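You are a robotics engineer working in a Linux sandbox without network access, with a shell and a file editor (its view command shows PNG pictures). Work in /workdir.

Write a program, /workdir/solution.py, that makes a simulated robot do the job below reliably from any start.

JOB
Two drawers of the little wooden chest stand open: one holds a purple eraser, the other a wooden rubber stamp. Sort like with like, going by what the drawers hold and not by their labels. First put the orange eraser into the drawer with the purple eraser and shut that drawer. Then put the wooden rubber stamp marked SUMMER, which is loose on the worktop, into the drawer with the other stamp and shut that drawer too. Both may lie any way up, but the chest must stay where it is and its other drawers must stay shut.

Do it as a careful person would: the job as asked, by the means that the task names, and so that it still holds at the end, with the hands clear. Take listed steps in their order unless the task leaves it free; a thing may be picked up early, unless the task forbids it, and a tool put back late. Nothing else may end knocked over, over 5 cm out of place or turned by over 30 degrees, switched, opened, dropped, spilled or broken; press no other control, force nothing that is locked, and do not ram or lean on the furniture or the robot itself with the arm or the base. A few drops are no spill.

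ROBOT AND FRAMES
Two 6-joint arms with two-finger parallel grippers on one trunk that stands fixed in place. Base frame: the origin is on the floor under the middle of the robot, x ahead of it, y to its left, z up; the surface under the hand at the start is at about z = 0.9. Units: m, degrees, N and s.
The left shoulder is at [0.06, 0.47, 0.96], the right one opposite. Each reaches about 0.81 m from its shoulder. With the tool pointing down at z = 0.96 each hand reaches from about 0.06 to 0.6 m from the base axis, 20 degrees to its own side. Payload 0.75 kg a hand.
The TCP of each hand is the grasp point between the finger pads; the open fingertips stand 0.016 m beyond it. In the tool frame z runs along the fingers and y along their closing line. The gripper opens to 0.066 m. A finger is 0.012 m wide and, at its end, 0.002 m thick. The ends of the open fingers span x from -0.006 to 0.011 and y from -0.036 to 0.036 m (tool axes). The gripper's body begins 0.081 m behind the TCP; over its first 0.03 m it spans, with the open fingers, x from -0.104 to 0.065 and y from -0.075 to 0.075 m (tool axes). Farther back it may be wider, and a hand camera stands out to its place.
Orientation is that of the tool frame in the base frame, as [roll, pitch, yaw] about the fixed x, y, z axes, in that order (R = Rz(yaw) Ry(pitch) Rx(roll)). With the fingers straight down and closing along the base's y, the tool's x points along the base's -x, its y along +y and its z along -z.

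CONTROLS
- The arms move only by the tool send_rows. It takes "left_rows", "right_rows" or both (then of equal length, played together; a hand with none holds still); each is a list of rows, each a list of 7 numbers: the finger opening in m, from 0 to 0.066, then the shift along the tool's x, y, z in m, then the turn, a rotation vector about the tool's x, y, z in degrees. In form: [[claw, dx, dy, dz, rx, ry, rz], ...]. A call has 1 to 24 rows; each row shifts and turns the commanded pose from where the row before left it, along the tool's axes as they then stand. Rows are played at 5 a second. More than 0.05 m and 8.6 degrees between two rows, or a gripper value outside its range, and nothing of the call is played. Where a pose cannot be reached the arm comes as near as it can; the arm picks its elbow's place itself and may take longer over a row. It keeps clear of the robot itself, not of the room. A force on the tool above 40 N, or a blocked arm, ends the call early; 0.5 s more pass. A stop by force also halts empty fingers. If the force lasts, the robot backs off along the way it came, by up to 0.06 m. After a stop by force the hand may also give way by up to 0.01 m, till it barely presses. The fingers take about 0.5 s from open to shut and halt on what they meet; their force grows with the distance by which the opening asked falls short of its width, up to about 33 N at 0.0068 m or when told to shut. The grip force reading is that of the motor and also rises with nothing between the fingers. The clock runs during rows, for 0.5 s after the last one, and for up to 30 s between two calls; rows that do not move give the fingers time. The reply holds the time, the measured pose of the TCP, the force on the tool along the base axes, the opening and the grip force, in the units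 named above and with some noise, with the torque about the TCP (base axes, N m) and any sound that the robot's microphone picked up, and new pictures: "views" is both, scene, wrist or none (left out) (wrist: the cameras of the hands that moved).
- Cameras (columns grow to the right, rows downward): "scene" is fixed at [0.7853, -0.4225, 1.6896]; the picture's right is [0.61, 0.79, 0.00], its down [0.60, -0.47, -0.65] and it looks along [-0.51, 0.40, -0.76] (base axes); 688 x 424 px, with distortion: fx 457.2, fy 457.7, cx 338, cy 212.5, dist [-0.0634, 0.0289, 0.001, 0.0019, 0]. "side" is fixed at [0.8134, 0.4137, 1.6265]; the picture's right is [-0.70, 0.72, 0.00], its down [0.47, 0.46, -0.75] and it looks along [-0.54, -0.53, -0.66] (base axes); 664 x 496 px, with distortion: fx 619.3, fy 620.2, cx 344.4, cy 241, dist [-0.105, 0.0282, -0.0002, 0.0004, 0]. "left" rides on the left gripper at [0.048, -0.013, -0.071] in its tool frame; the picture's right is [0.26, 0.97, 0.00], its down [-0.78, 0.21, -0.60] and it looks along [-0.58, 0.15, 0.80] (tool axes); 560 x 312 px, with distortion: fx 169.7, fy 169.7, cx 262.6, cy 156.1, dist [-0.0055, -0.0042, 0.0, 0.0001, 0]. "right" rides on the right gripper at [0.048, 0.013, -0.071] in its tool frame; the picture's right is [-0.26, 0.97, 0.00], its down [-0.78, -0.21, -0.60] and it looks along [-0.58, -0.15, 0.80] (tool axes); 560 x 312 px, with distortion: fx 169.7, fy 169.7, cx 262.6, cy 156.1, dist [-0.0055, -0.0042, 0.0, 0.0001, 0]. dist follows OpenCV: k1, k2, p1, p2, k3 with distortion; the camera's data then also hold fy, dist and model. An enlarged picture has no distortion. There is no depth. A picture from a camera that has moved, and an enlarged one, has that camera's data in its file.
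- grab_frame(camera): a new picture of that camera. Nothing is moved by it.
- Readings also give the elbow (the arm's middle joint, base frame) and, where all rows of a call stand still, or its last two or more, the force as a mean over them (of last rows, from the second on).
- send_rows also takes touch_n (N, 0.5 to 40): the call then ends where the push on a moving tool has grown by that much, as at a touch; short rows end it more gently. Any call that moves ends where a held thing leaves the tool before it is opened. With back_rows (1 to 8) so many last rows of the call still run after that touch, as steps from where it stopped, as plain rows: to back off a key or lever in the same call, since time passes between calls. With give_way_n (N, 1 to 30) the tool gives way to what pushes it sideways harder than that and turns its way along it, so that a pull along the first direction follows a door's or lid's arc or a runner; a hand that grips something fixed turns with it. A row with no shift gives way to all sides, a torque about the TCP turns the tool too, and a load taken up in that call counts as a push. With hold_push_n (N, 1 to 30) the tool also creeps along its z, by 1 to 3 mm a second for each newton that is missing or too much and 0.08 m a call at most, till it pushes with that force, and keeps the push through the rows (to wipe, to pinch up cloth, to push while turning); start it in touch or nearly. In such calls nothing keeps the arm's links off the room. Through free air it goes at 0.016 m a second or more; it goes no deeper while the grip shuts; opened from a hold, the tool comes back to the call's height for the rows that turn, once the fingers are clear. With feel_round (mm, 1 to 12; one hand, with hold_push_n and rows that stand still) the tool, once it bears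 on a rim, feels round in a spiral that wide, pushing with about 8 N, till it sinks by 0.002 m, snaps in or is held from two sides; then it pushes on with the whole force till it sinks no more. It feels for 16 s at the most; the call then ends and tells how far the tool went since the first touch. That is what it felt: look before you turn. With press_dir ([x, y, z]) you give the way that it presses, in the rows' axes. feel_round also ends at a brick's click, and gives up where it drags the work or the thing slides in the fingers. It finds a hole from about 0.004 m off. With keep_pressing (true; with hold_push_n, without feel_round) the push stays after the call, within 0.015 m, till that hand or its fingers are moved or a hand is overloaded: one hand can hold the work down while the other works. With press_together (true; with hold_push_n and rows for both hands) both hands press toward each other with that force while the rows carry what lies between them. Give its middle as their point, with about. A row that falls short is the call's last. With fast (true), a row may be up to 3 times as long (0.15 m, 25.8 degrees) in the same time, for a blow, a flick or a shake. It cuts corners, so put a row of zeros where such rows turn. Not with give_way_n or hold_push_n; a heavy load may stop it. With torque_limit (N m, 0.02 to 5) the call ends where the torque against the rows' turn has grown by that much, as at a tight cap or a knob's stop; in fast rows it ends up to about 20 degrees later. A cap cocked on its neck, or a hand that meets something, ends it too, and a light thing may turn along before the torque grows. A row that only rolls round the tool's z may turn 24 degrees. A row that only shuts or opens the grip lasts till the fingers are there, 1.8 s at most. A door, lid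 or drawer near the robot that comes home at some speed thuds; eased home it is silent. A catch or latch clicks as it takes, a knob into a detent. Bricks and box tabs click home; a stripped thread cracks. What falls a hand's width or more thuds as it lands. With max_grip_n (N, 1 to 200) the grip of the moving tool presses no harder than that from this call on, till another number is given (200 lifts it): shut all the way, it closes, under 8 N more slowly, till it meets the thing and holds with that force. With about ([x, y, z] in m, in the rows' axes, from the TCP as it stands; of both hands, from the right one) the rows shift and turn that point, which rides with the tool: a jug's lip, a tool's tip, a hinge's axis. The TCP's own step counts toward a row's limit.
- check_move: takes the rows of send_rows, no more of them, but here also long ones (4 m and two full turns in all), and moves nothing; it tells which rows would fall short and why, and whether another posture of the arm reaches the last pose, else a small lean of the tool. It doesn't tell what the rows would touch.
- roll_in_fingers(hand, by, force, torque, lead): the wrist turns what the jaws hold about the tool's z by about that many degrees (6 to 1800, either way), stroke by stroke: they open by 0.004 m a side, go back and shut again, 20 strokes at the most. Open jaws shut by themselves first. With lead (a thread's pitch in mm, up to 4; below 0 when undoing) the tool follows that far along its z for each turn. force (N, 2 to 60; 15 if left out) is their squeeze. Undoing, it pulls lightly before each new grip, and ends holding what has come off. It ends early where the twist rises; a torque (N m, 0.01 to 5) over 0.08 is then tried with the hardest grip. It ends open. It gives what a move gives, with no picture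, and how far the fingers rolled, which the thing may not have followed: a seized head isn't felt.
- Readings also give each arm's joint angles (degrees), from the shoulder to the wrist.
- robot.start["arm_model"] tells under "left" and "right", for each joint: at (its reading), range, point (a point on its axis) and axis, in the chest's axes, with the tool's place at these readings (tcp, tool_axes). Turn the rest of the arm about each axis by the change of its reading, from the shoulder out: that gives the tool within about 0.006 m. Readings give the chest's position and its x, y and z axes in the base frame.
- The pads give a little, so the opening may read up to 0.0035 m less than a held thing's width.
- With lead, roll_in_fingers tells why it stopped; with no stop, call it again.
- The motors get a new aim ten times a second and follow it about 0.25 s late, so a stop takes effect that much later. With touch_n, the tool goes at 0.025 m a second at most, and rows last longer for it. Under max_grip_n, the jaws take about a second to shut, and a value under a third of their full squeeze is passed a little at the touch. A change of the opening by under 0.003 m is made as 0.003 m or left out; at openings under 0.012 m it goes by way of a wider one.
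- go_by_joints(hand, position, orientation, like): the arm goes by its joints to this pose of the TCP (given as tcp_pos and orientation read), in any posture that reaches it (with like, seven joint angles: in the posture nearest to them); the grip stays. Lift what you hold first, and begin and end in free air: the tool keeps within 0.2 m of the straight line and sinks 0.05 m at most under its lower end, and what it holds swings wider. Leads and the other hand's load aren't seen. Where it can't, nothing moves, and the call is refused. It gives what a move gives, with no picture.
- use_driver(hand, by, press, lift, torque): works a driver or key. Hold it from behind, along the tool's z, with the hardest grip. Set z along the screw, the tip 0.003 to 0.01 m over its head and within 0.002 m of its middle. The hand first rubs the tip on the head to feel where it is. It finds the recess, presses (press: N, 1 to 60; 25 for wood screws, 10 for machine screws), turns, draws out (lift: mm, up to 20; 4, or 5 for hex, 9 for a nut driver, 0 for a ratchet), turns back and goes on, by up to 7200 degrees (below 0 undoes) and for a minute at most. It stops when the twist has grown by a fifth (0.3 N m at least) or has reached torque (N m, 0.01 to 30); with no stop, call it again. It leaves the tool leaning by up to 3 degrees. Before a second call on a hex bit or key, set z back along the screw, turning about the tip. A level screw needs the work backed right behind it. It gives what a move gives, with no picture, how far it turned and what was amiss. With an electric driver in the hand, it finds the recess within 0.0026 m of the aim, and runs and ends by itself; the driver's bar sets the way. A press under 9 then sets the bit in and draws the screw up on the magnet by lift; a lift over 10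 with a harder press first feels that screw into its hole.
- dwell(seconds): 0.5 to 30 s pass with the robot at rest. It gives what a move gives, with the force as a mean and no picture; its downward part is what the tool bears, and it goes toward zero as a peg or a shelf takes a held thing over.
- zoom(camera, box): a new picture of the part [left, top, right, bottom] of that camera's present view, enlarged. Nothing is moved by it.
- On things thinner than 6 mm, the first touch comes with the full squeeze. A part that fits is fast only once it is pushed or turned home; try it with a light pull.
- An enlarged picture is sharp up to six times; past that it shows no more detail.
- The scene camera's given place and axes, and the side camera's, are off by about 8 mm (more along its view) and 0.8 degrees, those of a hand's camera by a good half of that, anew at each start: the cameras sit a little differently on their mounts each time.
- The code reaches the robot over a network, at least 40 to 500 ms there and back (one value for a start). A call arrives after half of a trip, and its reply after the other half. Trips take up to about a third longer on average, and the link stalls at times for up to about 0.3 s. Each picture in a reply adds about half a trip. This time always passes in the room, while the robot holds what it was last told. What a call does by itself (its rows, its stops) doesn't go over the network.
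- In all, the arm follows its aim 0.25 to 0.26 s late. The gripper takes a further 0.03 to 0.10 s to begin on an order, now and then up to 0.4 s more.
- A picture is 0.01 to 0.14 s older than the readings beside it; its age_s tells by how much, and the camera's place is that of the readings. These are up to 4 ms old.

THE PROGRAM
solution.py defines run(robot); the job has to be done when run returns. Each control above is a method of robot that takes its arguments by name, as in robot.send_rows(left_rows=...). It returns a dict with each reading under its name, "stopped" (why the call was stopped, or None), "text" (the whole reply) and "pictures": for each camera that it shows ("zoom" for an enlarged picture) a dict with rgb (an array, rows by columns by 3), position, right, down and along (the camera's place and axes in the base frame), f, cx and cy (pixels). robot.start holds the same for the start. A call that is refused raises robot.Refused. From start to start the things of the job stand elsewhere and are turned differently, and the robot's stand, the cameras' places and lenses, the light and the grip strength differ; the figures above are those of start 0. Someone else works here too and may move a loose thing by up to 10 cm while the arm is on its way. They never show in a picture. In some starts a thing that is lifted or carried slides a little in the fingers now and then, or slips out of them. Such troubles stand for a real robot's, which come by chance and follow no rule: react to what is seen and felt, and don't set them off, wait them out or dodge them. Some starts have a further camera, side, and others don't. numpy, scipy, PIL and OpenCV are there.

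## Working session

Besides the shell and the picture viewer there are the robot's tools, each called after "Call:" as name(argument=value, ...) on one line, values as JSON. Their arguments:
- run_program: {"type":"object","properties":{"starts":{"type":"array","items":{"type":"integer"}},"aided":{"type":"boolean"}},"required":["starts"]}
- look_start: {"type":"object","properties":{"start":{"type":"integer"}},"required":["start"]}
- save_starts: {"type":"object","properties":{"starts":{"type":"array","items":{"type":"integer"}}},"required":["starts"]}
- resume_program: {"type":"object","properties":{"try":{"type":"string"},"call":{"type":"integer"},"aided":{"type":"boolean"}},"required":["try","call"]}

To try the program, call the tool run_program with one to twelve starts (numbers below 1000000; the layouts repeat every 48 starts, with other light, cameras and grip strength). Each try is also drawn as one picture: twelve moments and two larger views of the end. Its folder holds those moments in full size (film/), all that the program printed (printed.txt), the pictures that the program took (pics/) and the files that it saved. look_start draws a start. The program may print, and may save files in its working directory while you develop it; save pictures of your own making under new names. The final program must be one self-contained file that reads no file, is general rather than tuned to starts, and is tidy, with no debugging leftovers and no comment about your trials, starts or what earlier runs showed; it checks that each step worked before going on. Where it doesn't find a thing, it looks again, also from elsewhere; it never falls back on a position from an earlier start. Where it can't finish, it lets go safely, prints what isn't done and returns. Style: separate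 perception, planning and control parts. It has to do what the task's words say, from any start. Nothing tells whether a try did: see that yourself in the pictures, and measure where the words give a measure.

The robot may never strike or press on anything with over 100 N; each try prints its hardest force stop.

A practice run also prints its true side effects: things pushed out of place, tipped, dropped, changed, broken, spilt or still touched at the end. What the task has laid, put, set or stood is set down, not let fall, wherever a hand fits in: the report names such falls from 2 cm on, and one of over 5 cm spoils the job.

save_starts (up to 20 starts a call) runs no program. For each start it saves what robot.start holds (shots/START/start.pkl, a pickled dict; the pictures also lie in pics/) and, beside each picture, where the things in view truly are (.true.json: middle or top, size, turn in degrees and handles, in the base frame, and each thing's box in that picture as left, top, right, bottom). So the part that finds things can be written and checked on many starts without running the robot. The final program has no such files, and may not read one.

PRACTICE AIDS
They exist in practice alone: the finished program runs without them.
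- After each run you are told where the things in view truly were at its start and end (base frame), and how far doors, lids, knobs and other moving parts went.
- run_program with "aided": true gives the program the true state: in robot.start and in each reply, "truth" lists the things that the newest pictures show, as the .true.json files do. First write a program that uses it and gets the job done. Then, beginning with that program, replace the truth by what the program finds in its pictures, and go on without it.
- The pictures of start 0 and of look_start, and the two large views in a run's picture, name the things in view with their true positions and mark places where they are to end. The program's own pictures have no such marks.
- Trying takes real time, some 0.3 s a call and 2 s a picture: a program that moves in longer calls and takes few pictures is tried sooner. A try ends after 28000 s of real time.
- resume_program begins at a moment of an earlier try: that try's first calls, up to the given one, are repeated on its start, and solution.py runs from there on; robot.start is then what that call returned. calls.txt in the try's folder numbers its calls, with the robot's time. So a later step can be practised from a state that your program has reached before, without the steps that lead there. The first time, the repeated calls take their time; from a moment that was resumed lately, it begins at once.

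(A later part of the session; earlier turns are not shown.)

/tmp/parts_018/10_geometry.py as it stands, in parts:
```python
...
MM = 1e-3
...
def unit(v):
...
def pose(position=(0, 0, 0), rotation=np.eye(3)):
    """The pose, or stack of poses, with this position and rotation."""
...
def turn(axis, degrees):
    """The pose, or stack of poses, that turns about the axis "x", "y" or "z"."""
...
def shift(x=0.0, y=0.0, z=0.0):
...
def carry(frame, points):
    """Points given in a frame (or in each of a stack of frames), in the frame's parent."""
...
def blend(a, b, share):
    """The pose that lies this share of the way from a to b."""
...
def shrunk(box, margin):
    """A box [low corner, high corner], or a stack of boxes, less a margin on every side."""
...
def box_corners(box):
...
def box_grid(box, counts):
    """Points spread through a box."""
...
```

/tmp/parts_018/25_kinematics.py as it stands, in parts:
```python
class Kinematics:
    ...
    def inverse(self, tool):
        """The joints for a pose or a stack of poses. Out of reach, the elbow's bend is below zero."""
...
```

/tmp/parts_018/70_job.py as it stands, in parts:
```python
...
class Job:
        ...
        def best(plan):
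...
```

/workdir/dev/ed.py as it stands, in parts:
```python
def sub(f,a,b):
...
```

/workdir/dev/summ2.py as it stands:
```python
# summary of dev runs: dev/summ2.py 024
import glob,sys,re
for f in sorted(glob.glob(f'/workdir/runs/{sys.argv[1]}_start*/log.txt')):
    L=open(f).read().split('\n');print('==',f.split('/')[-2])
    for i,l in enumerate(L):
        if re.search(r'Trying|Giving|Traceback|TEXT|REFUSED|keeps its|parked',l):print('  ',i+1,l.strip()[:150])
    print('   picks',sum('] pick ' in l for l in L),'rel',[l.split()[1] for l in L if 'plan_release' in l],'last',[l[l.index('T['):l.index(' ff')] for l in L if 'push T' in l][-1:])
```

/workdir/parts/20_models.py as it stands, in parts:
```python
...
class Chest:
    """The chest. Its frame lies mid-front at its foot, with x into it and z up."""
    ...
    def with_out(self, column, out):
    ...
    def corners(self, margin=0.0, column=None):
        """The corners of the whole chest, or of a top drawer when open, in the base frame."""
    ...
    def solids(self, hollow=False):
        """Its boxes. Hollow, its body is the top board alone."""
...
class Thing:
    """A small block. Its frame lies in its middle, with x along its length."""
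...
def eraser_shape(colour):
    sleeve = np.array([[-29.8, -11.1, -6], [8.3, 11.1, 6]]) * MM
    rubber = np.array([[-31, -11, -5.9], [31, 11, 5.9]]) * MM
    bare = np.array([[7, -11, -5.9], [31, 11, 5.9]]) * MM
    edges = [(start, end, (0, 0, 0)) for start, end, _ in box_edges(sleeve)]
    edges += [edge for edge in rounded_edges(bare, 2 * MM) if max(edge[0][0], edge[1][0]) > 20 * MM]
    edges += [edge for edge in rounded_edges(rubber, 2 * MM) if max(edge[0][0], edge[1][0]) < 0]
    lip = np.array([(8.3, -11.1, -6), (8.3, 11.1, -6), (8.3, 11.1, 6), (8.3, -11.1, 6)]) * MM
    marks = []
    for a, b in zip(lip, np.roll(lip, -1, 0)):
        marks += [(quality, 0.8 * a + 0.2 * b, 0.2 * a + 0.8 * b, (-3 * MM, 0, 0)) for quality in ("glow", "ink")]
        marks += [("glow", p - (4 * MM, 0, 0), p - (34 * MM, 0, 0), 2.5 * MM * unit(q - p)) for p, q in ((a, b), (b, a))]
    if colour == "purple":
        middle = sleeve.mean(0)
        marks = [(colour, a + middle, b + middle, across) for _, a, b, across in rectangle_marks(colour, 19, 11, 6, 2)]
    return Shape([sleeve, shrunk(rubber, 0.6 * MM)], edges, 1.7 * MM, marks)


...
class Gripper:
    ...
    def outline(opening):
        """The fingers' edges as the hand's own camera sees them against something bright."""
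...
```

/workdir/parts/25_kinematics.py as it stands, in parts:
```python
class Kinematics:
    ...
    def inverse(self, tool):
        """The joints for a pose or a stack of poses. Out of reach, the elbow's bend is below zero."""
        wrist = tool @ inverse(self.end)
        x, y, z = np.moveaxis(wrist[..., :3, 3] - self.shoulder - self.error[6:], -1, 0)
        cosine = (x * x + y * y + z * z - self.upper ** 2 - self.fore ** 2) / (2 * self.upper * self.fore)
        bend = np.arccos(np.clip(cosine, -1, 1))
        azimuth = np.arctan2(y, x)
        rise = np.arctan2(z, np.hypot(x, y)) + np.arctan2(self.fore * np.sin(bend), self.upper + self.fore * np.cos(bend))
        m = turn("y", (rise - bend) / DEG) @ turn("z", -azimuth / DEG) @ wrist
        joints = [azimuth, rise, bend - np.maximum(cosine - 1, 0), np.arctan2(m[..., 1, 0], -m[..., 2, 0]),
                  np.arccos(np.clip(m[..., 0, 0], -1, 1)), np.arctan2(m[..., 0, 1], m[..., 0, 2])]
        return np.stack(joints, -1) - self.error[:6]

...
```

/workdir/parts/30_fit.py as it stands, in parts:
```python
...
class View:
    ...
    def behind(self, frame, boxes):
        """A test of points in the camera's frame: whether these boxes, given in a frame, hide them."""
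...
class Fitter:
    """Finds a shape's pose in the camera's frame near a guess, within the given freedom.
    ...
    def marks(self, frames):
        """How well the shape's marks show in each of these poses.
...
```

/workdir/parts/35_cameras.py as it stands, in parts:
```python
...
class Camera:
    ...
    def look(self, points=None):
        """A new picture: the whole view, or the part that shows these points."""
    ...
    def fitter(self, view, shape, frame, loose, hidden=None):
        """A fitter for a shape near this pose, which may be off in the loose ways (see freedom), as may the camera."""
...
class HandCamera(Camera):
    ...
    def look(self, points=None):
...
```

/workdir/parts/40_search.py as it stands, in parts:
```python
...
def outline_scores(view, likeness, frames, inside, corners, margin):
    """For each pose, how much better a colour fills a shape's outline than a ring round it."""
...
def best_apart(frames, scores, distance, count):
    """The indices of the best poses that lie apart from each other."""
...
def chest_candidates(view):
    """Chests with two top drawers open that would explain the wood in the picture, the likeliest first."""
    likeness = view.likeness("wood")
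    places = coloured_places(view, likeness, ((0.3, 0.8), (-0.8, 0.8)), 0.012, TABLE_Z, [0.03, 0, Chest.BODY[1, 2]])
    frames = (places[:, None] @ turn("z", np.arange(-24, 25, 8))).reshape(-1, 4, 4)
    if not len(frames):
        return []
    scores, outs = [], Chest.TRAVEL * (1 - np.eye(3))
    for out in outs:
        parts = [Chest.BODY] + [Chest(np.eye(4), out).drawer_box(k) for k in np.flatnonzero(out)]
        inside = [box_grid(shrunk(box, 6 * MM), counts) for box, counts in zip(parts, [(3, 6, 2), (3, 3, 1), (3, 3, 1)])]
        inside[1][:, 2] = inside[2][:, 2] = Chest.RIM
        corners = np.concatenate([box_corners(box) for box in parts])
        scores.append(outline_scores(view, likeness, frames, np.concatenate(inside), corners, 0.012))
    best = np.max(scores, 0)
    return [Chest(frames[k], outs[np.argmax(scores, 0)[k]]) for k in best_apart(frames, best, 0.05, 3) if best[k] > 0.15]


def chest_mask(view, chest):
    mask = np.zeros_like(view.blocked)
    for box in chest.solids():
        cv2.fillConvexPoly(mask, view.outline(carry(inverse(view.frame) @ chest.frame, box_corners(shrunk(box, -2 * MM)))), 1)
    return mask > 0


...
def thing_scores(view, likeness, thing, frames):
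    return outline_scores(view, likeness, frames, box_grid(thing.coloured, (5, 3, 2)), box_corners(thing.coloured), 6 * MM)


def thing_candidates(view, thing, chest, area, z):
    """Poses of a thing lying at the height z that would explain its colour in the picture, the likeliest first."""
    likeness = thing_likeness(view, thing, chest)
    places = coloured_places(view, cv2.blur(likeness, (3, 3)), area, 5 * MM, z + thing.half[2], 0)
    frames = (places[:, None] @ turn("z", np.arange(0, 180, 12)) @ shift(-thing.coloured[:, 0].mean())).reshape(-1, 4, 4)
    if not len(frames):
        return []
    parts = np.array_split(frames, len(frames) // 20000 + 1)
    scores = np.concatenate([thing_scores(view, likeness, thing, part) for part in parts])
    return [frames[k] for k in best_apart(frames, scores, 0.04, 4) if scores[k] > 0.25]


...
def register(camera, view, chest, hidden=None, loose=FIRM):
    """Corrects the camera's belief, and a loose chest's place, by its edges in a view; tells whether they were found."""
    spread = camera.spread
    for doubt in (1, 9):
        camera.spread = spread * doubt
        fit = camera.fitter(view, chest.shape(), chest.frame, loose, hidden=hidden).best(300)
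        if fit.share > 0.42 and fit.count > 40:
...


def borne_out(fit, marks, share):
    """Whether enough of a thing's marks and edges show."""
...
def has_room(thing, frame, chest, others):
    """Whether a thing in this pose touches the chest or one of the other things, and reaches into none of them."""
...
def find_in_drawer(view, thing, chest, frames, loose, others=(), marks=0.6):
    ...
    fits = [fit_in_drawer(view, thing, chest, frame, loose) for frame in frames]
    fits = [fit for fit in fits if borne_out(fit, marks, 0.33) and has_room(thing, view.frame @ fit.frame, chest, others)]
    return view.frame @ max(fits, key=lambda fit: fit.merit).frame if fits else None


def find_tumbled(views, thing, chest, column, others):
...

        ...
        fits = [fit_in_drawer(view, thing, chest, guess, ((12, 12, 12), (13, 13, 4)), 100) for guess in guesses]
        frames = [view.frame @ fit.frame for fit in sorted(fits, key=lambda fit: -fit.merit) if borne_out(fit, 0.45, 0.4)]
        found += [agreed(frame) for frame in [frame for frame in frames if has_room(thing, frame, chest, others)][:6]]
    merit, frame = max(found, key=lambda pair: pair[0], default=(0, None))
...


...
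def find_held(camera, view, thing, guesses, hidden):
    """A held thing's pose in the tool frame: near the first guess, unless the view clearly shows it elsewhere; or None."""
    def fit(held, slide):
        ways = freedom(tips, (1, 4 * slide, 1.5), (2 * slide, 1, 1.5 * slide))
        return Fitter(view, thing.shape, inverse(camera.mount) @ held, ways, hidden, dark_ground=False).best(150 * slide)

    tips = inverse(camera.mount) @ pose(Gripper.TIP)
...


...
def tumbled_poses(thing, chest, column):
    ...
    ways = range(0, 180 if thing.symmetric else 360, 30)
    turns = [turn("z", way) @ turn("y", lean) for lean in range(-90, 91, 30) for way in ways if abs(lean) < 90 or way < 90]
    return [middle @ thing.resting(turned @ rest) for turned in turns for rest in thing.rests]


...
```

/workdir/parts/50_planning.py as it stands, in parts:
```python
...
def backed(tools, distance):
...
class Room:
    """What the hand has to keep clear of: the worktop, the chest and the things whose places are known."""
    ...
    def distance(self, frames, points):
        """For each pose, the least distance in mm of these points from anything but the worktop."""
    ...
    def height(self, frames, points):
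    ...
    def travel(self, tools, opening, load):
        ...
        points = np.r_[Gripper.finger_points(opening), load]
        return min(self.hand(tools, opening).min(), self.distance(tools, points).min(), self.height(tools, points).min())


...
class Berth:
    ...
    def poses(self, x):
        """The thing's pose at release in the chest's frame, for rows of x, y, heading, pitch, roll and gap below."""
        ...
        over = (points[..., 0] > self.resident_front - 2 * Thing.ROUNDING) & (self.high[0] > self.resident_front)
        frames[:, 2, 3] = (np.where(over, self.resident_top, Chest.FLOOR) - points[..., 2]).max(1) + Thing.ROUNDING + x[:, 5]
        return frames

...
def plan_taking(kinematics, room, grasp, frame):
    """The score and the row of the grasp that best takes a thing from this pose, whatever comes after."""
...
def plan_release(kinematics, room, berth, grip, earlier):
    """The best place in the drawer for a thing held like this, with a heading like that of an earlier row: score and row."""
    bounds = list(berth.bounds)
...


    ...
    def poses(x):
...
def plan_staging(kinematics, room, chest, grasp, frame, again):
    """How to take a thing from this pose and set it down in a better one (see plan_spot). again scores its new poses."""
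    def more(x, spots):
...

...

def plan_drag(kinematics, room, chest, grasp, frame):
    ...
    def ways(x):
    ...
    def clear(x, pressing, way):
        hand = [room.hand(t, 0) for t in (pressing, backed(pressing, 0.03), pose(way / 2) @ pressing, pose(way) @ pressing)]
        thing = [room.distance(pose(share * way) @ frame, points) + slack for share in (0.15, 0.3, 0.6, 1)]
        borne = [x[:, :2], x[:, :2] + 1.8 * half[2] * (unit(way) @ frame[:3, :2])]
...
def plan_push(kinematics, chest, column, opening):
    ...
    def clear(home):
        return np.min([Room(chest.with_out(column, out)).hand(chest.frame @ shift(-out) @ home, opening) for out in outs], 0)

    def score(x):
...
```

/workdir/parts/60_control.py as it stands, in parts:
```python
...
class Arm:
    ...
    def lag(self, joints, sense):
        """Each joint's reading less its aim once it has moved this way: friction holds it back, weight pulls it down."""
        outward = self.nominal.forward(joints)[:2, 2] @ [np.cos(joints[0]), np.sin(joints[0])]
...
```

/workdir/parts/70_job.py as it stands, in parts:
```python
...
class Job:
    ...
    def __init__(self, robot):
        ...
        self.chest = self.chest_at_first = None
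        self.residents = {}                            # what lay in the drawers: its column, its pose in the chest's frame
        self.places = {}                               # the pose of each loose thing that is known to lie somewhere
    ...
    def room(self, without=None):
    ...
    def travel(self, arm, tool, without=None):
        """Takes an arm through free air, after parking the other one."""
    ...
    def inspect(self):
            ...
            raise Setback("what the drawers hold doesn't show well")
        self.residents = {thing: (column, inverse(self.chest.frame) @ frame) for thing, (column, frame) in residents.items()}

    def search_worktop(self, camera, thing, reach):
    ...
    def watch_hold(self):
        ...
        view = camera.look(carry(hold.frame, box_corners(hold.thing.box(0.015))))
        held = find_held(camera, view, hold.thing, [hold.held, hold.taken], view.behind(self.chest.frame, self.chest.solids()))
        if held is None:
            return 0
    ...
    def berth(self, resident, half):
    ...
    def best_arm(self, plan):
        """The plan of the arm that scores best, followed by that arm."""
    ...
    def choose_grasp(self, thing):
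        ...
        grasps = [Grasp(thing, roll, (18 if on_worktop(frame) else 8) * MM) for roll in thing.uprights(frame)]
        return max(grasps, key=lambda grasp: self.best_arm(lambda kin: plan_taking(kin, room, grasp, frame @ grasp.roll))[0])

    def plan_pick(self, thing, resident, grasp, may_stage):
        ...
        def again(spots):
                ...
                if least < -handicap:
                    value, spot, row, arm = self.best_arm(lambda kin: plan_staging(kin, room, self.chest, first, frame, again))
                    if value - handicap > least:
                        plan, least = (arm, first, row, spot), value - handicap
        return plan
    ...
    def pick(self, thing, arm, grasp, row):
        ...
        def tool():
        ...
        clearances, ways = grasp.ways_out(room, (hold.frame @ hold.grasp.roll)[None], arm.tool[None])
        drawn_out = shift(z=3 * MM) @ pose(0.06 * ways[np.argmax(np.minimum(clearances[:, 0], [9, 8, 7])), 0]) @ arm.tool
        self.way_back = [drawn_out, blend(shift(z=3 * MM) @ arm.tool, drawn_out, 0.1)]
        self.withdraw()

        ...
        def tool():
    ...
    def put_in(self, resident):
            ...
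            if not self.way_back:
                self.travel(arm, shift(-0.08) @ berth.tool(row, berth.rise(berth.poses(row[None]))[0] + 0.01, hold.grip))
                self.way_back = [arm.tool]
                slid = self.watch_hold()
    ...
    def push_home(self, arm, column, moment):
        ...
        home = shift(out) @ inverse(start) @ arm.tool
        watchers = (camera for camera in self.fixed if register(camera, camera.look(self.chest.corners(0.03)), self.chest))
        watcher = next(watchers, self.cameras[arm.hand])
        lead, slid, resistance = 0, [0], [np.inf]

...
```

```bash
cd /workdir; cat > /tmp/e1.py <<'EOF'
exec(open('/workdir/dev/ed.py').read())
sub('20_models.py','''        marks += [("glow", p - (4 * MM, 0, 0), p - (34 * MM, 0, 0), 2.5 * MM * unit(q - p)) for p, q in ((a, b), (b, a))]
''','''        for p, q in ((a, b), (b, a)):
            marks.append(("glow", p - (4 * MM, 0, 0), p - (34 * MM, 0, 0), 2.5 * MM * unit(q - p)))
''')
sub('25_kinematics.py','''        rise = np.arctan2(z, np.hypot(x, y)) + np.arctan2(self.fore * np.sin(bend), self.upper + self.fore * np.cos(bend))
''','''        over_chord = np.arctan2(self.fore * np.sin(bend), self.upper + self.fore * np.cos(bend))
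        rise = np.arctan2(z, np.hypot(x, y)) + over_chord
''')
sub('40_search.py','''        inside = [box_grid(shrunk(box, 6 * MM), counts) for box, counts in zip(parts, [(3, 6, 2), (3, 3, 1), (3, 3, 1)])]
''','''        counts = [(3, 6, 2), (3, 3, 1), (3, 3, 1)]
        inside = [box_grid(shrunk(box, 6 * MM), count) for box, count in zip(parts, counts)]
''')
sub('40_search.py','''    best = np.max(scores, 0)
    return [Chest(frames[k], outs[np.argmax(scores, 0)[k]]) for k in best_apart(frames, best, 0.05, 3) if best[k] > 0.15]
''','''    best, outs = np.max(scores, 0), outs[np.argmax(scores, 0)]
    return [Chest(frames[k], outs[k]) for k in best_apart(frames, best, 0.05, 3) if best[k] > 0.15]
''')
sub('40_search.py','''    mask = np.zeros_like(view.blocked)
    for box in chest.solids():
        cv2.fillConvexPoly(mask, view.outline(carry(inverse(view.frame) @ chest.frame, box_corners(shrunk(box, -2 * MM)))), 1)
''','''    mask, frame = np.zeros_like(view.blocked), inverse(view.frame) @ chest.frame
    for box in chest.solids():
        cv2.fillConvexPoly(mask, view.outline(carry(frame, box_corners(shrunk(box, -2 * MM)))), 1)
''')
sub('40_search.py','''    return outline_scores(view, likeness, frames, box_grid(thing.coloured, (5, 3, 2)), box_corners(thing.coloured), 6 * MM)
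''','''    inside, corners = box_grid(thing.coloured, (5, 3, 2)), box_corners(thing.coloured)
    return outline_scores(view, likeness, frames, inside, corners, 6 * MM)
''')
sub('40_search.py','''    frames = (places[:, None] @ turn("z", np.arange(0, 180, 12)) @ shift(-thing.coloured[:, 0].mean())).reshape(-1, 4, 4)
''','''    turned = turn("z", np.arange(0, 180, 12)) @ shift(-thing.coloured[:, 0].mean())
    frames = (places[:, None] @ turned).reshape(-1, 4, 4)
''')
sub('40_search.py','''"""Corrects the camera's belief, and a loose chest's place, by its edges in a view; tells whether they were found."""''',
'''"""Corrects the camera's belief and a loose chest's place by its edges in a view; tells if they were found."""''')
sub('40_search.py','''    fits = [fit for fit in fits if borne_out(fit, marks, 0.33) and has_room(thing, view.frame @ fit.frame, chest, others)]
''','''    fits = [fit for fit in fits if borne_out(fit, marks, 0.33)]
    fits = [fit for fit in fits if has_room(thing, view.frame @ fit.frame, chest, others)]
''')
sub('40_search.py','''        frames = [view.frame @ fit.frame for fit in sorted(fits, key=lambda fit: -fit.merit) if borne_out(fit, 0.45, 0.4)]
''','''        fits.sort(key=lambda fit: -fit.merit)
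        frames = [view.frame @ fit.frame for fit in fits if borne_out(fit, 0.45, 0.4)]
''')
sub('40_search.py','''"""A held thing's pose in the tool frame: near the first guess, unless the view clearly shows it elsewhere; or None."""''',
'''"""A held thing's pose in the tool frame, or None: near the first guess, unless it clearly shows elsewhere."""''')
sub('40_search.py','''        return Fitter(view, thing.shape, inverse(camera.mount) @ held, ways, hidden, dark_ground=False).best(150 * slide)
''','''        fitter = Fitter(view, thing.shape, inverse(camera.mount) @ held, ways, hidden, dark_ground=False)
        return fitter.best(150 * slide)
''')
sub('40_search.py','''    turns = [turn("z", way) @ turn("y", lean) for lean in range(-90, 91, 30) for way in ways if abs(lean) < 90 or way < 90]
''','''    turns = [turn("z", way) @ turn("y", lean)
             for lean in range(-90, 91, 30) for way in ways if abs(lean) < 90 or way < 90]
''')
sub('50_planning.py','''        return min(self.hand(tools, opening).min(), self.distance(tools, points).min(), self.height(tools, points).min())
''','''        return np.r_[self.hand(tools, opening), self.distance(tools, points), self.height(tools, points)].min()
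''')
sub('50_planning.py','''        frames[:, 2, 3] = (np.where(over, self.resident_top, Chest.FLOOR) - points[..., 2]).max(1) + Thing.ROUNDING + x[:, 5]
''','''        ground = np.where(over, self.resident_top, Chest.FLOOR)
        frames[:, 2, 3] = (ground - points[..., 2]).max(1) + Thing.ROUNDING + x[:, 5]
''')
sub('50_planning.py','''"""The best place in the drawer for a thing held like this, with a heading like that of an earlier row: score and row."""''',
'''"""The best place in the drawer for a thing held like this, headed as in an earlier row: score and row."""''')
sub('50_planning.py','''"""How to take a thing from this pose and set it down in a better one (see plan_spot). again scores its new poses."""''',
'''"""How to take a thing from this pose and set it down in a better one (see plan_spot), as scored by again."""''')
sub('50_planning.py','''        hand = [room.hand(t, 0) for t in (pressing, backed(pressing, 0.03), pose(way / 2) @ pressing, pose(way) @ pressing)]
''','''        stages = (pressing, backed(pressing, 0.03), pose(way / 2) @ pressing, pose(way) @ pressing)
        hand = [room.hand(stage, 0) for stage in stages]
''')
sub('50_planning.py','''        return np.min([Room(chest.with_out(column, out)).hand(chest.frame @ shift(-out) @ home, opening) for out in outs], 0)
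''','''        rooms = [(Room(chest.with_out(column, out)), chest.frame @ shift(-out) @ home) for out in outs]
        return np.min([room.hand(stage, opening) for room, stage in rooms], 0)
''')
sub('60_control.py','''"""Each joint's reading less its aim once it has moved this way: friction holds it back, weight pulls it down."""''',
'''"""Each joint's reading less its aim after moving this way: friction holds it back, weight pulls it down."""''')
J='70_job.py'
sub(J,'''# what lay in the drawers: its column, its pose in the chest's frame''','''# what lay in the drawers: its column and its pose in the chest''')
sub(J,'''        self.residents = {thing: (column, inverse(self.chest.frame) @ frame) for thing, (column, frame) in residents.items()}
''','''        for thing, (column, frame) in residents.items():
            self.residents[thing] = column, inverse(self.chest.frame) @ frame
''')
sub(J,'''        held = find_held(camera, view, hold.thing, [hold.held, hold.taken], view.behind(self.chest.frame, self.chest.solids()))
''','''        hidden = view.behind(self.chest.frame, self.chest.solids())
        held = find_held(camera, view, hold.thing, [hold.held, hold.taken], hidden)
''')
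sub(J,'''        return max(grasps, key=lambda grasp: self.best_arm(lambda kin: plan_taking(kin, room, grasp, frame @ grasp.roll))[0])
''','''        scores = [self.best_arm(lambda kin: plan_taking(kin, room, grasp, frame @ grasp.roll))[0] for grasp in grasps]
        return grasps[np.argmax(scores)]
''')
sub(J,'''                    value, spot, row, arm = self.best_arm(lambda kin: plan_staging(kin, room, self.chest, first, frame, again))
''','''                    value, spot, row, arm = self.best_arm(
                        lambda kin: plan_staging(kin, room, self.chest, first, frame, again))
''')
sub(J,'''        drawn_out = shift(z=3 * MM) @ pose(0.06 * ways[np.argmax(np.minimum(clearances[:, 0], [9, 8, 7])), 0]) @ arm.tool
        self.way_back = [drawn_out, blend(shift(z=3 * MM) @ arm.tool, drawn_out, 0.1)]
''','''        lifted = shift(z=3 * MM) @ arm.tool
        drawn_out = pose(0.06 * ways[np.argmax(np.minimum(clearances[:, 0], [9, 8, 7])), 0]) @ lifted
        self.way_back = [drawn_out, blend(lifted, drawn_out, 0.1)]
''')
sub(J,'''                self.travel(arm, shift(-0.08) @ berth.tool(row, berth.rise(berth.poses(row[None]))[0] + 0.01, hold.grip))
''','''                rise = berth.rise(berth.poses(row[None]))[0]
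                self.travel(arm, shift(-0.08) @ berth.tool(row, rise + 0.01, hold.grip))
''')
sub(J,'''        watchers = (camera for camera in self.fixed if register(camera, camera.look(self.chest.corners(0.03)), self.chest))
''','''        watchers = (camera for camera in self.fixed
                    if register(camera, camera.look(self.chest.corners(0.03)), self.chest))
''')
EOF
python /tmp/e1.py; awk 'length>120 {print FILENAME": "FNR": "$0}' parts/*.py; sed -n 60,95p parts/50_planning.py; dev/build.sh dev; time python dev/smoke.py 024_start281 60 | tail -20
```

```text
    def __init__(self, chest=None, things=(), clutter=None, hollow=False):
        self.clutter = clutter
        self.parts = [(frame, [thing.box()]) for thing, frame in things]
        if chest is not None:
            self.parts.append((chest.frame, chest.solids(hollow)))

    def distance(self, frames, points):
        """For each pose, the least distance in mm of these points from anything but the worktop."""
        least = np.full(len(frames), 50 * MM)
        for frame, boxes in self.parts:
            local = carry(inverse(frame) @ frames, points).astype(np.float32)
            low, high = local.min(1) - 0.02, local.max(1) + 0.02
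            for box in np.asarray(boxes):
                near = np.all((low < box[1]) & (high > box[0]), 1)
                if near.any():
                    least[near] = np.minimum(least[near], box_distance(local[near], [box]).min(1))
        return least / MM

    def height(self, frames, points):
        return (carry(frames, points)[..., 2].min(1) - TABLE_Z) / MM

    def hand(self, tools, opening):
        """The hand's clearance in each pose. Its body needs more than the fingers, which may near the worktop."""
        body = np.minimum(self.distance(tools, self.BODY_POINTS), self.height(tools, self.BODY_POINTS))
        for frame, boxes in self.parts:
            corners = carry(inverse(tools) @ frame, np.concatenate([box_corners(box) for box in boxes]))
            body = np.minimum(body, box_distance(corners, Gripper.BODY).min(1) / MM)
        return np.minimum(body - 5, self.distance(tools, Gripper.finger_points(opening)))

    def travel(self, tools, opening, load):
        """The least clearance on a way through free air. load: points that ride with the tool."""
        points = np.r_[Gripper.finger_points(opening), load]
        return np.r_[self.hand(tools, opening), self.distance(tools, points), self.height(tools, points)].min()


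cpu 63 calls 60
real	1m3.324s
user	1m2.941s
sys	0m0.374s
```

Call:
run_program(starts=[303,333,331,320,317,290], aided=true)

```text
start 303: the program ran to its end; ended at 255 s after 133 calls; force stops 0; side effects: none; picture: runs/025_start303/film.png
truly, at the start (base frame, m): eraser middle [0.473, 0.286, 0.906], turned -39.0 degrees; inside of the tags drawer top [0.521, 0.471, 0.958], turned -90.0 degrees; tags drawer middle [0.518, 0.471, 0.97], slid to 0.075 (shut 0.0, open 0.075); summer stamp middle [0.364, 0.708, 0.913], turned 74.0 degrees; inside of the gems drawer top [0.521, 0.55, 0.958], turned -90.0 degrees; gems drawer middle [0.518, 0.55, 0.97], slid to 0.075 (shut 0.0, open 0.075); eraser middle [0.54, 0.472, 0.964], turned -90.0 degrees; school stamp middle [0.54, 0.55, 0.971], turned -90.0 degrees; scraps drawer middle [0.593, 0.471, 0.92], slid to 0.0 (shut 0.0, open 0.075)
truly, at the end (base frame, m): eraser middle [0.583, 0.474, 0.969], turned 53.0 degrees; inside of the tags drawer top [0.601, 0.472, 0.958], turned -90.0 degrees; tags drawer middle [0.599, 0.472, 0.97], slid to 0.0 (shut 0.0, open 0.075); summer stamp middle [0.58, 0.553, 0.971], turned 93.0 degrees; inside of the gems drawer top [0.601, 0.551, 0.958], turned -90.0 degrees; gems drawer middle [0.598, 0.551, 0.97], slid to 0.0 (shut 0.0, open 0.075); eraser middle [0.621, 0.473, 0.964], turned -89.0 degrees; school stamp middle [0.62, 0.551, 0.971], turned -90.0 degrees; scraps drawer middle [0.599, 0.472, 0.92], slid to 0.0 (shut 0.0, open 0.075); trim chest middle [0.605, 0.551, 0.952], turned -90.0 degrees; buttons drawer middle [0.597, 0.629, 0.97], slid to 0.0 (shut 0.0, open 0.075); spares drawer middle [0.598, 0.551, 0.92], slid to 0.0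 (shut 0.0, open 0.075); studs drawer middle [0.597, 0.629, 0.92], slid to 0.0 (shut 0.0, open 0.075)
truly, parts that move: tags drawer slides from 0 (shut) to 75 (open) mm: 75 at the start, -0 to 75 on the way, 0 at the end; gems drawer slides from 0 (shut) to 75 (open) mm: 75 at the start, -0 to 75 on the way, 0 at the end; scraps drawer slides from 0 (shut) to 75 (open) mm: 0 at the start, 0 to 0 on the way, 0 at the end; buttons drawer slides from 0 (shut) to 75 (open) mm: 0 at the start, 0 to 0 on the way, 0 at the end; studs drawer slides from 0 (shut) to 75 (open) mm: 0 at the start, 0 to 0 on the way, 0 at the end; spares drawer slides from 0 (shut) to 75 (open) mm: 0 at the start, 0 to 0 on the way, 0 at the end; top right drawer unit drawer slides from 0 (shut) to 475 (open) mm: 0 at the start, 0 to 0 on the way, 0 at the end
Done: put the orange eraser with the purple eraser
Done: shut the purple eraser's drawer
Done: put the SUMMER stamp with the other stamp
Done: shut the other stamp's drawer
cpu 53 calls 133

start 333: the program ran to its end; ended at 419 s after 212 calls; force stops 0; side effects: none; picture: runs/025_start333/film.png
truly, at the start (base frame, m): eraser middle [0.469, -0.17, 0.906], turned -76.0 degrees; inside of the tags drawer top [0.521, -0.129, 0.958], turned -90.0 degrees; tags drawer middle [0.518, -0.129, 0.97], slid to 0.075 (shut 0.0, open 0.075); summer stamp middle [0.552, 0.114, 0.913], turned 162.0 degrees; inside of the gems drawer top [0.521, -0.05, 0.958], turned -90.0 degrees; gems drawer middle [0.518, -0.05, 0.97], slid to 0.075 (shut 0.0, open 0.075); eraser middle [0.54, -0.128, 0.964], turned -90.0 degrees; school stamp middle [0.54, -0.05, 0.971], turned -90.0 degrees; foam square middle [0.533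, 0.306, 0.901], turned -90.0 degrees; foam square middle [0.533, 0.293, 0.901], turned -90.0 degrees; foam square middle [0.545, 0.306, 0.901], turned -90.0 degrees; foam square middle [0.533, 0.281, 0.901], turned -90.0 degrees; foam square middle [0.545, 0.293, 0.901], turned -90.0 degrees; foam square middle [0.558, 0.306, 0.901], turned -90.0 degrees; foam square middle [0.533, 0.269, 0.901], turned -90.0 degrees; foam square middle [0.545, 0.281, 0.901], turned -90.0 degrees
truly, at the end (base frame, m): eraser middle [0.581, -0.126, 0.969], turned 51.0 degrees; inside of the tags drawer top [0.599, -0.127, 0.958], turned -91.0 degrees; tags drawer middle [0.596, -0.127, 0.97], slid to 0.0001 (shut 0.0, open 0.075); summer stamp middle [0.578, -0.047, 0.971], turned 97.0 degrees; inside of the gems drawer top [0.6, -0.049, 0.958], turned -91.0 degrees; gems drawer middle [0.597, -0.049, 0.97], slid to 0.0 (shut 0.0, open 0.075); foam square middle [0.533, 0.306, 0.901], turned -90.0 degrees; foam square middle [0.533, 0.293, 0.901], turned -90.0 degrees; foam square middle [0.545, 0.306, 0.901], turned -90.0 degrees; foam square middle [0.533, 0.281, 0.901], turned -90.0 degrees; foam square middle [0.545, 0.293, 0.901], turned -90.0 degrees; foam square middle [0.533, 0.269, 0.901], turned -90.0 degrees; foam square middle [0.558, 0.306, 0.901], turned -90.0 degrees; foam square middle [0.545, 0.281, 0.901], turned -90.0 degrees; foam square middle [0.558, 0.293, 0.901], turned -90.0 degrees; foam square middle [0.545, 0.269, 0.901], turned -90.0 degrees
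truly, parts that move: tags drawer slides from 0 (shut) to 75 (open) mm: 75 at the start, -0 to 75 on the way, 0.1 at the end; gems drawer slides from 0 (shut) to 75 (open) mm: 75 at the start, -0 to 75 on the way, 0 at the end; buttons drawer slides from 0 (shut) to 75 (open) mm: 0 at the start, 0 to 0 on the way, 0 at the end; spares drawer slides from 0 (shut) to 75 (open) mm: 0 at the start, 0 to 0 on the way, 0 at the end; studs drawer slides from 0 (shut) to 75 (open) mm: 0 at the start, 0 to 0 on the way, 0 at the end; top middle drawer unit drawer slides from 0 (shut) to 475 (open) mm: 0 at the start, 0 to 0 on the way, 0 at the end; scraps drawer slides from 0 (shut) to 75 (open) mm: 0 at the start, 0 to 0 on the way, 0 at the end; second middle drawer unit drawer slides from 0 (shut) to 475 (open) mm: 0 at the start, 0 to 0 on the way, 0 at the end
Done: put the orange eraser with the purple eraser
Done: shut the purple eraser's drawer
Trying again: the right arm stopped in row 9 (right hand): the held thing left the tool.
Done: put the SUMMER stamp with the other stamp
Done: shut the other stamp's drawer
cpu 109 calls 212

start 331: the program ran to its end; ended at 301 s after 170 calls; force stops 0; side effects: none; picture: runs/025_start331/film.png
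truly, at the start (base frame, m): eraser middle [0.369, -0.238, 0.906], turned 0.0 degrees; inside of the tags drawer top [0.571, -0.179, 0.958], turned -90.0 degrees; tags drawer middle [0.568, -0.179, 0.97], slid to 0.075 (shut 0.0, open 0.075); summer stamp middle [0.511, -0.083, 0.913], turned -176.0 degrees; inside of the gems drawer top [0.571, -0.1, 0.958], turned -90.0 degrees; gems drawer middle [0.568, -0.1, 0.97], slid to 0.075 (shut 0.0, open 0.075); eraser middle [0.59, -0.178, 0.964], turned -90.0 degrees; school stamp middle [0.59, -0.1, 0.971], turned -90.0 degrees; foam square middle [0.583, 0.243, 0.901], turned -90.0 degrees; foam square middle [0.595, 0.256, 0.901], turned -90.0 degrees; top left drawer unit drawer middle [0.527, 0.55, 0.779], slid to 0.0 (shut 0.0, open 0.475)
truly, at the end (base frame, m): eraser middle [0.631, -0.176, 0.97], turned 46.0 degrees; tags drawer middle [0.647, -0.179, 0.97], slid to 0.0001 (shut 0.0, open 0.075); summer stamp middle [0.636, -0.1, 0.971], turned -90.0 degrees; gems drawer middle [0.646, -0.1, 0.97], slid to 0.0 (shut 0.0, open 0.075)
truly, parts that move: tags drawer slides from 0 (shut) to 75 (open) mm: 75 at the start, -0 to 75 on the way, 0.1 at the end; gems drawer slides from 0 (shut) to 75 (open) mm: 75 at the start, -0 to 75 on the way, 0 at the end; top left drawer unit drawer slides from 0 (shut) to 475 (open) mm: 0 at the start, 0 to 0 on the way, 0 at the end; spares drawer slides from 0 (shut) to 75 (open) mm: 0 at the start, 0 to 0 on the way, 0 at the end; buttons drawer slides from 0 (shut) to 75 (open) mm: 0 at the start, 0 to 0 on the way, 0 at the end; studs drawer slides from 0 (shut) to 75 (open) mm: 0 at the start, 0 to 0 on the way, 0 at the end; top middle drawer unit drawer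 slides from 0 (shut) to 475 (open) mm: 0 at the start, 0 to 0 on the way, 0 at the end; scraps drawer slides from 0 (shut) to 75 (open) mm: 0 at the start, 0 to 0 on the way, 0 at the end
Trying again: the orange eraser isn't where it was.
Done: put the orange eraser with the purple eraser
Done: shut the purple eraser's drawer
Done: put the SUMMER stamp with the other stamp
Done: shut the other stamp's drawer
cpu 77 calls 170

start 320: the program ran to its end; ended at 313 s after 163 calls; force stops 0; side effects: none; picture: runs/025_start320/film.png
truly, at the start (base frame, m): eraser middle [0.318, -0.031, 0.906], turned -38.0 degrees; inside of the tags drawer top [0.521, 0.071, 0.958], turned -90.0 degrees; tags drawer middle [0.518, 0.071, 0.97], slid to 0.075 (shut 0.0, open 0.075); summer stamp middle [0.47, 0.242, 0.913], turned 57.0 degrees; inside of the gems drawer top [0.521, 0.15, 0.958], turned -90.0 degrees; gems drawer middle [0.518, 0.15, 0.97], slid to 0.075 (shut 0.0, open 0.075); school stamp middle [0.54, 0.15, 0.971], turned -90.0 degrees; eraser middle [0.54, 0.072, 0.964], turned -90.0 degrees; buttons drawer middle [0.593, 0.229, 0.97], slid to 0.0 (shut 0.0, open 0.075); trim chest middle [0.6, 0.15, 0.952], turned -90.0 degrees; top right drawer unit drawer middle [0.477, -0.4, 0.779], slid to 0.0 (shut 0.0, open 0.475); studs drawer middle [0.593, 0.229, 0.92], slid to 0.0 (shut 0.0, open 0.075)
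truly, at the end (base frame, m): eraser middle [0.587, 0.067, 0.969], turned -52.0 degrees; inside of the tags drawer top [0.605, 0.069, 0.958], turned -88.0 degrees; tags drawer middle [0.603, 0.069, 0.97], slid to 0.0 (shut 0.0, open 0.075); summer stamp middle [0.584, 0.149, 0.971], turned -96.0 degrees; inside of the gems drawer top [0.602, 0.147, 0.958], turned -88.0 degrees; gems drawer middle [0.6, 0.147, 0.97], slid to 0.0 (shut 0.0, open 0.075); foam square middle [0.533, 0.469, 0.901], turned -90.0 degrees; foam square middle [0.533, 0.481, 0.901], turned -90.0 degrees; foam square middle [0.533, 0.493, 0.901], turned -90.0 degrees; foam square middle [0.533, 0.506, 0.901], turned -90.0 degrees; foam square middle [0.545, 0.469, 0.901], turned -90.0 degrees; foam square middle [0.545, 0.481, 0.901], turned -90.0 degrees; foam square middle [0.545, 0.456, 0.901], turned -90.0 degrees; foam square middle [0.545, 0.493, 0.901], turned -90.0 degrees; foam square middle [0.545, 0.444, 0.901], turned -90.0 degrees; foam square middle [0.545, 0.506, 0.901], turned -90.0 degrees
truly, parts that move: tags drawer slides from 0 (shut) to 75 (open) mm: 75 at the start, -0 to 75 on the way, 0 at the end; gems drawer slides from 0 (shut) to 75 (open) mm: 75 at the start, -0 to 75 on the way, 0 at the end; buttons drawer slides from 0 (shut) to 75 (open) mm: 0 at the start, 0 to 0 on the way, 0 at the end; top right drawer unit drawer slides from 0 (shut) to 475 (open) mm: 0 at the start, 0 to 0 on the way, 0 at the end; studs drawer slides from 0 (shut) to 75 (open) mm: 0 at the start, 0 to 0 on the way, 0 at the end; scraps drawer slides from 0 (shut) to 75 (open) mm: 0 at the start, 0 to 0 on the way, 0 at the end; top middle drawer unit drawer slides from 0 (shut) to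 475 (open) mm: 0 at the start, 0 to 0 on the way, 0 at the end; spares drawer slides from 0 (shut) to 75 (open) mm: 0 at the start, 0 to 0 on the way, 0 at the end
Done: put the orange eraser with the purple eraser
Done: shut the purple eraser's drawer
Done: put the SUMMER stamp with the other stamp
Done: shut the other stamp's drawer
cpu 76 calls 163

start 317: the program ran to its end; ended at 338 s after 167 calls; force stops 0; side effects: none; picture: runs/025_start317/film.png
truly, at the start (base frame, m): eraser middle [0.414, -0.195, 0.906], turned -121.0 degrees; inside of the tags drawer top [0.521, 0.071, 0.958], turned -90.0 degrees; tags drawer middle [0.518, 0.071, 0.97], slid to 0.075 (shut 0.0, open 0.075); summer stamp middle [0.336, 0.256, 0.913], turned 157.0 degrees; inside of the gems drawer top [0.521, 0.15, 0.958], turned -90.0 degrees; gems drawer middle [0.518, 0.15, 0.97], slid to 0.075 (shut 0.0, open 0.075); school stamp middle [0.54, 0.15, 0.971], turned -90.0 degrees; eraser middle [0.54, 0.072, 0.964], turned -90.0 degrees; buttons drawer middle [0.593, 0.229, 0.97], slid to 0.0 (shut 0.0, open 0.075); trim chest middle [0.6, 0.15, 0.952], turned -90.0 degrees; top right drawer unit drawer middle [0.477, -0.4, 0.779], slid to 0.0 (shut 0.0, open 0.475); studs drawer middle [0.593, 0.229, 0.92], slid to 0.0 (shut 0.0, open 0.075)
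truly, at the end (base frame, m): eraser middle [0.582, 0.071, 0.969], turned -53.0 degrees; inside of the tags drawer top [0.6, 0.07, 0.958], turned -89.0 degrees; tags drawer middle [0.597, 0.07, 0.97], slid to 0.0 (shut 0.0, open 0.075); summer stamp middle [0.58, 0.149, 0.971], turned 91.0 degrees; inside of the gems drawer top [0.599, 0.149, 0.958], turned -89.0 degrees; gems drawer middle [0.596, 0.149, 0.97], slid to 0.0 (shut 0.0, open 0.075); foam square middle [0.533, 0.481, 0.901], turned -90.0 degrees; foam square middle [0.533, 0.469, 0.901], turned -90.0 degrees; foam square middle [0.533, 0.493, 0.901], turned -90.0 degrees; foam square middle [0.533, 0.506, 0.901], turned -90.0 degrees; foam square middle [0.545, 0.481, 0.901], turned -90.0 degrees; foam square middle [0.545, 0.469, 0.901], turned -90.0 degrees; foam square middle [0.545, 0.493, 0.901], turned -90.0 degrees; foam square middle [0.545, 0.456, 0.901], turned -90.0 degrees; foam square middle [0.545, 0.506, 0.901], turned -90.0 degrees; foam square middle [0.545, 0.444, 0.901], turned -90.0 degrees
truly, parts that move: tags drawer slides from 0 (shut) to 75 (open) mm: 75 at the start, -0 to 75 on the way, 0 at the end; gems drawer slides from 0 (shut) to 75 (open) mm: 75 at the start, -0 to 75 on the way, 0 at the end; buttons drawer slides from 0 (shut) to 75 (open) mm: 0 at the start, 0 to 0 on the way, 0 at the end; top right drawer unit drawer slides from 0 (shut) to 475 (open) mm: 0 at the start, 0 to 0 on the way, 0 at the end; studs drawer slides from 0 (shut) to 75 (open) mm: 0 at the start, 0 to 0 on the way, 0 at the end; top middle drawer unit drawer slides from 0 (shut) to 475 (open) mm: 0 at the start, 0 to 0 on the way, 0 at the end; spares drawer slides from 0 (shut) to 75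 (open) mm: 0 at the start, 0 to 0 on the way, 0 at the end; second right drawer unit drawer slides from 0 (shut) to 475 (open) mm: 0 at the start, 0 to 0 on the way, 0 at the end
Done: put the orange eraser with the purple eraser
Done: shut the purple eraser's drawer
Done: put the SUMMER stamp with the other stamp
Done: shut the other stamp's drawer
cpu 92 calls 167

start 290: the program crashed; ended at 253 s after 143 calls; force stops 0; side effects: none; picture: runs/025_start290/film.png
truly, at the start (base frame, m): eraser middle [0.389, -0.231, 0.906], turned -40.0 degrees; inside of the tags drawer top [0.521, -0.079, 0.958], turned -90.0 degrees; tags drawer middle [0.518, -0.079, 0.97], slid to 0.075 (shut 0.0, open 0.075); summer stamp middle [0.349, 0.214, 0.913], turned -122.0 degrees; inside of the gems drawer top [0.521, 0.0, 0.958], turned -90.0 degrees; gems drawer middle [0.518, 0.0, 0.97], slid to 0.075 (shut 0.0, open 0.075); eraser middle [0.54, -0.078, 0.964], turned -90.0 degrees; foam square middle [0.533, 0.356, 0.901], turned -90.0 degrees; foam square middle [0.533, 0.343, 0.901], turned -90.0 degrees; school stamp middle [0.54, 0.0, 0.971], turned -90.0 degrees; foam square middle [0.545, 0.356, 0.901], turned -90.0 degrees; foam square middle [0.533, 0.331, 0.901], turned -90.0 degrees; foam square middle [0.545, 0.343, 0.901], turned -90.0 degrees; foam square middle [0.533, 0.319, 0.901], turned -90.0 degrees; foam square middle [0.558, 0.356, 0.901], turned -90.0 degrees; foam square middle [0.545, 0.331, 0.901], turned -90.0 degrees
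truly, at the end (base frame, m): eraser middle [0.584, -0.073, 0.97], turned 44.0 degrees; inside of the tags drawer top [0.601, -0.076, 0.958], turned -90.0 degrees; tags drawer middle [0.598, -0.076, 0.97], slid to 0.0 (shut 0.0, open 0.075); summer stamp middle [0.507, 0.004, 0.971], turned 104.0 degrees; inside of the gems drawer top [0.526, 0.002, 0.958], turned -90.0 degrees; gems drawer middle [0.523, 0.002, 0.97], slid to 0.075 (shut 0.0, open 0.075); school stamp middle [0.546, 0.002, 0.971], turned -88.0 degrees; trim chest middle [0.605, 0.002, 0.952], turned -90.0 degrees; eraser middle [0.621, -0.076, 0.964], turned -90.0 degrees; buttons drawer middle [0.598, 0.081, 0.97], slid to 0.0 (shut 0.0, open 0.075); spares drawer middle [0.598, 0.002, 0.92], slid to 0.0 (shut 0.0, open 0.075); scraps drawer middle [0.598, -0.076, 0.92], slid to 0.0 (shut 0.0, open 0.075); studs drawer middle [0.598, 0.081, 0.92], slid to 0.0 (shut 0.0, open 0.075); top middle drawer unit drawer middle [0.477, 0.05, 0.779], slid to 0.0 (shut 0.0, open 0.475); foam square middle [0.57, 0.244, 0.901], turned -90.0 degrees; foam square middle [0.582, 0.244, 0.901], turned -90.0 degrees
truly, parts that move: tags drawer slides from 0 (shut) to 75 (open) mm: 75 at the start, -0 to 75 on the way, 0 at the end; gems drawer slides from 0 (shut) to 75 (open) mm: 75 at the start, 75 to 75 on the way, 75 at the end; buttons drawer slides from 0 (shut) to 75 (open) mm: 0 at the start, 0 to 0 on the way, 0 at the end; spares drawer slides from 0 (shut) to 75 (open) mm: 0 at the start, 0 to 0 on the way, 0 at the end; studs drawer slides from 0 (shut) to 75 (open) mm: 0 at the start, 0 to 0 on the way, 0 at the end; top middle drawer unit drawer slides from 0 (shut) to 475 (open) mm: 0 at the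 start, 0 to 0 on the way, 0 at the end; scraps drawer slides from 0 (shut) to 75 (open) mm: 0 at the start, 0 to 0 on the way, 0 at the end; top right drawer unit drawer slides from 0 (shut) to 475 (open) mm: 0 at the start, 0 to 0 on the way, 0 at the end
Trying again: the orange eraser isn't where it was.
Done: put the orange eraser with the purple eraser
Done: shut the purple eraser's drawer
cpu 86 calls 143
Traceback (most recent call last):
  File "solution.py", line 2322, in run
    try:_run(_R)
        ~~~~^^^^
  File "solution.py", line 2206, in run
    Job(robot).run()
    ~~~~~~~~~~~~~~^^
  File "solution.py", line 2186, in run
    self.persist(self.stow, thing, resident)
    ~~~~~~~~~~~~^^^^^^^^^^^^^^^^^^^^^^^^^^^^
  File "solution.py", line 1729, in persist
    return step(*arguments)
  File "solution.py", line 2086, in stow
    self.fetch(thing, resident, may_stage=round_ == 0)
    ~~~~~~~~~~^^^^^^^^^^^^^^^^^^^^^^^^^^^^^^^^^^^^^^^^
  File "solution.py", line 2067, in fetch
    plan = self.plan_pick(thing, resident, grasp, may_stage)
  File "solution.py", line 2290, in f
    r=g(self,*a,**k)
  File "solution.py", line 1915, in plan_pick
    for first, handicap in [(grasp, 0)] + [(by_its_ends, 4)] * (on_worktop(frame) and not direct):
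                                          ~~~~~~~~~~~~~~~~~~~^~~~~~~~~~~~~~~~~~~~~~~~~~~~~~~~~~~~
TypeError: can't multiply sequence by non-int of type 'numpy.bool'
```

```bash
cd /workdir; python dev/summ2.py 025; tail -40 runs/025_start290/log.txt | cut -c1-260; ls runs/025_start290 | tail -20
```

```text
== 025_start290
   27 >> Trying again: the orange eraser isn't where it was.
   92 TEXT 87 ['heard: thud']
   156 Traceback (most recent call last):
   picks 3 rel ['4.9', '1.1'] last ['T[0.0, 75.0] ch[605.   2. 952.] y-90 t0']
== 025_start303
   picks 2 rel ['4.9', '5.3'] last ['T[0.0, -0.0] ch[605. 551. 952.] y-90 t0']
== 025_start317
   picks 3 rel ['4.8', '4.2'] last ['T[0.0, 0.0] ch[603. 149. 952.] y-89 t0']
== 025_start320
   picks 3 rel ['4.7', '4.7', '4.7'] last ['T[0.0, 0.0] ch[607. 147. 952.] y-88 t0']
== 025_start331
   27 >> Trying again: the orange eraser isn't where it was.
   picks 3 rel ['4.8', '0.9'] last ['T[0.1, 0.0] ch[ 653. -100.  952.] y-90 t0']
== 025_start333
   171 >> Trying again: the right arm stopped in row 9 (right hand): the held thing left the tool.
   picks 5 rel ['4.9', '4.5', '3.6', '3.1'] last ['T[0.1, 0.0] ch[604. -49. 952.] y-91 t0']
  [132] register left f59 mk 0.50 sh 0.66 n 77 su 1.6 corr [-0.3 -0.1 -0.9] 0.2 -> True
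    [133] line e[-0.5 -0.1  0.2] F[ 18. -12.   1.] w26.8 b43
    [134] line e[ 0.1  0.5 -0.9] F[0. 0. 4.] w26.8 b46
  [135] register left f60 mk 0.50 sh 0.60 n 36 su 0.4 corr [0. 0. 0.] 0.0 -> False
[135] let_go 0.0320
    [137] line e[ 2.4  1.1 -0.3] F[-22.  16.  -8.] w31.7 b36
[137] look_after_release SUMMER stamp 1
  [140] register left f61 mk 0.50 sh 0.64 n 147 su 0.3 corr [-1.8 -1.3 -0.6] 0.3 -> True
  [140] find_in_drawer  f62 mk 0.97 sh 0.74 n 140 su 2.3 -> None
  [143] register right f63 mk 0.50 sh 0.71 n 218 su 0.2 corr [-0.2  0.6 -0.4] 0.1 -> True
  [143] find_in_drawer  f64 mk 0.86 sh 0.57 n 92 su 4.5 -> [496.  -13.3 984.1] rpy[  -1.  -29. -100.] ERR [-8.7 -1.8 13.1] yaw-23 T(0)
  plan_stowing -13.0 [-30.   17.8]
  plan_stowing -17.5 [58.   8.5]
  plan_stowing 1.1 [-32.3  10.9]
  plan_stowing 1.0 [-28.    8.9]
Traceback (most recent call last):
  File "solution.py", line 2322, in run
    try:_run(_R)
        ~~~~^^^^
  File "solution.py", line 2206, in run
    Job(robot).run()
    ~~~~~~~~~~~~~~^^
  File "solution.py", line 2186, in run
    self.persist(self.stow, thing, resident)
    ~~~~~~~~~~~~^^^^^^^^^^^^^^^^^^^^^^^^^^^^
  File "solution.py", line 1729, in persist
    return step(*arguments)
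  File "solution.py", line 2086, in stow
    self.fetch(thing, resident, may_stage=round_ == 0)
    ~~~~~~~~~~^^^^^^^^^^^^^^^^^^^^^^^^^^^^^^^^^^^^^^^^
  File "solution.py", line 2067, in fetch
    plan = self.plan_pick(thing, resident, grasp, may_stage)
  File "solution.py", line 2290, in f
    r=g(self,*a,**k)
  File "solution.py", line 1915, in plan_pick
    for first, handicap in [(grasp, 0)] + [(by_its_ends, 4)] * (on_worktop(frame) and not direct):
                                          ~~~~~~~~~~~~~~~~~~~^~~~~~~~~~~~~~~~~~~~~~~~~~~~~~~~~~~~
TypeError: can't multiply sequence by non-int of type 'numpy.bool'

>> cpu 86 calls 143
f052_find_held.jpg
f053_register.jpg
f054_find_held.jpg
f055_register.jpg
f056_find_held.jpg
f057_register.jpg
f058_find_held.jpg
f059_register.jpg
f060_register.jpg
f061_register.jpg
f062_find_in_drawer.jpg
f063_register.jpg
f064_find_in_drawer.jpg
film
film.png
log.txt
pics
printed.txt
rec.pkl
solution.py
```

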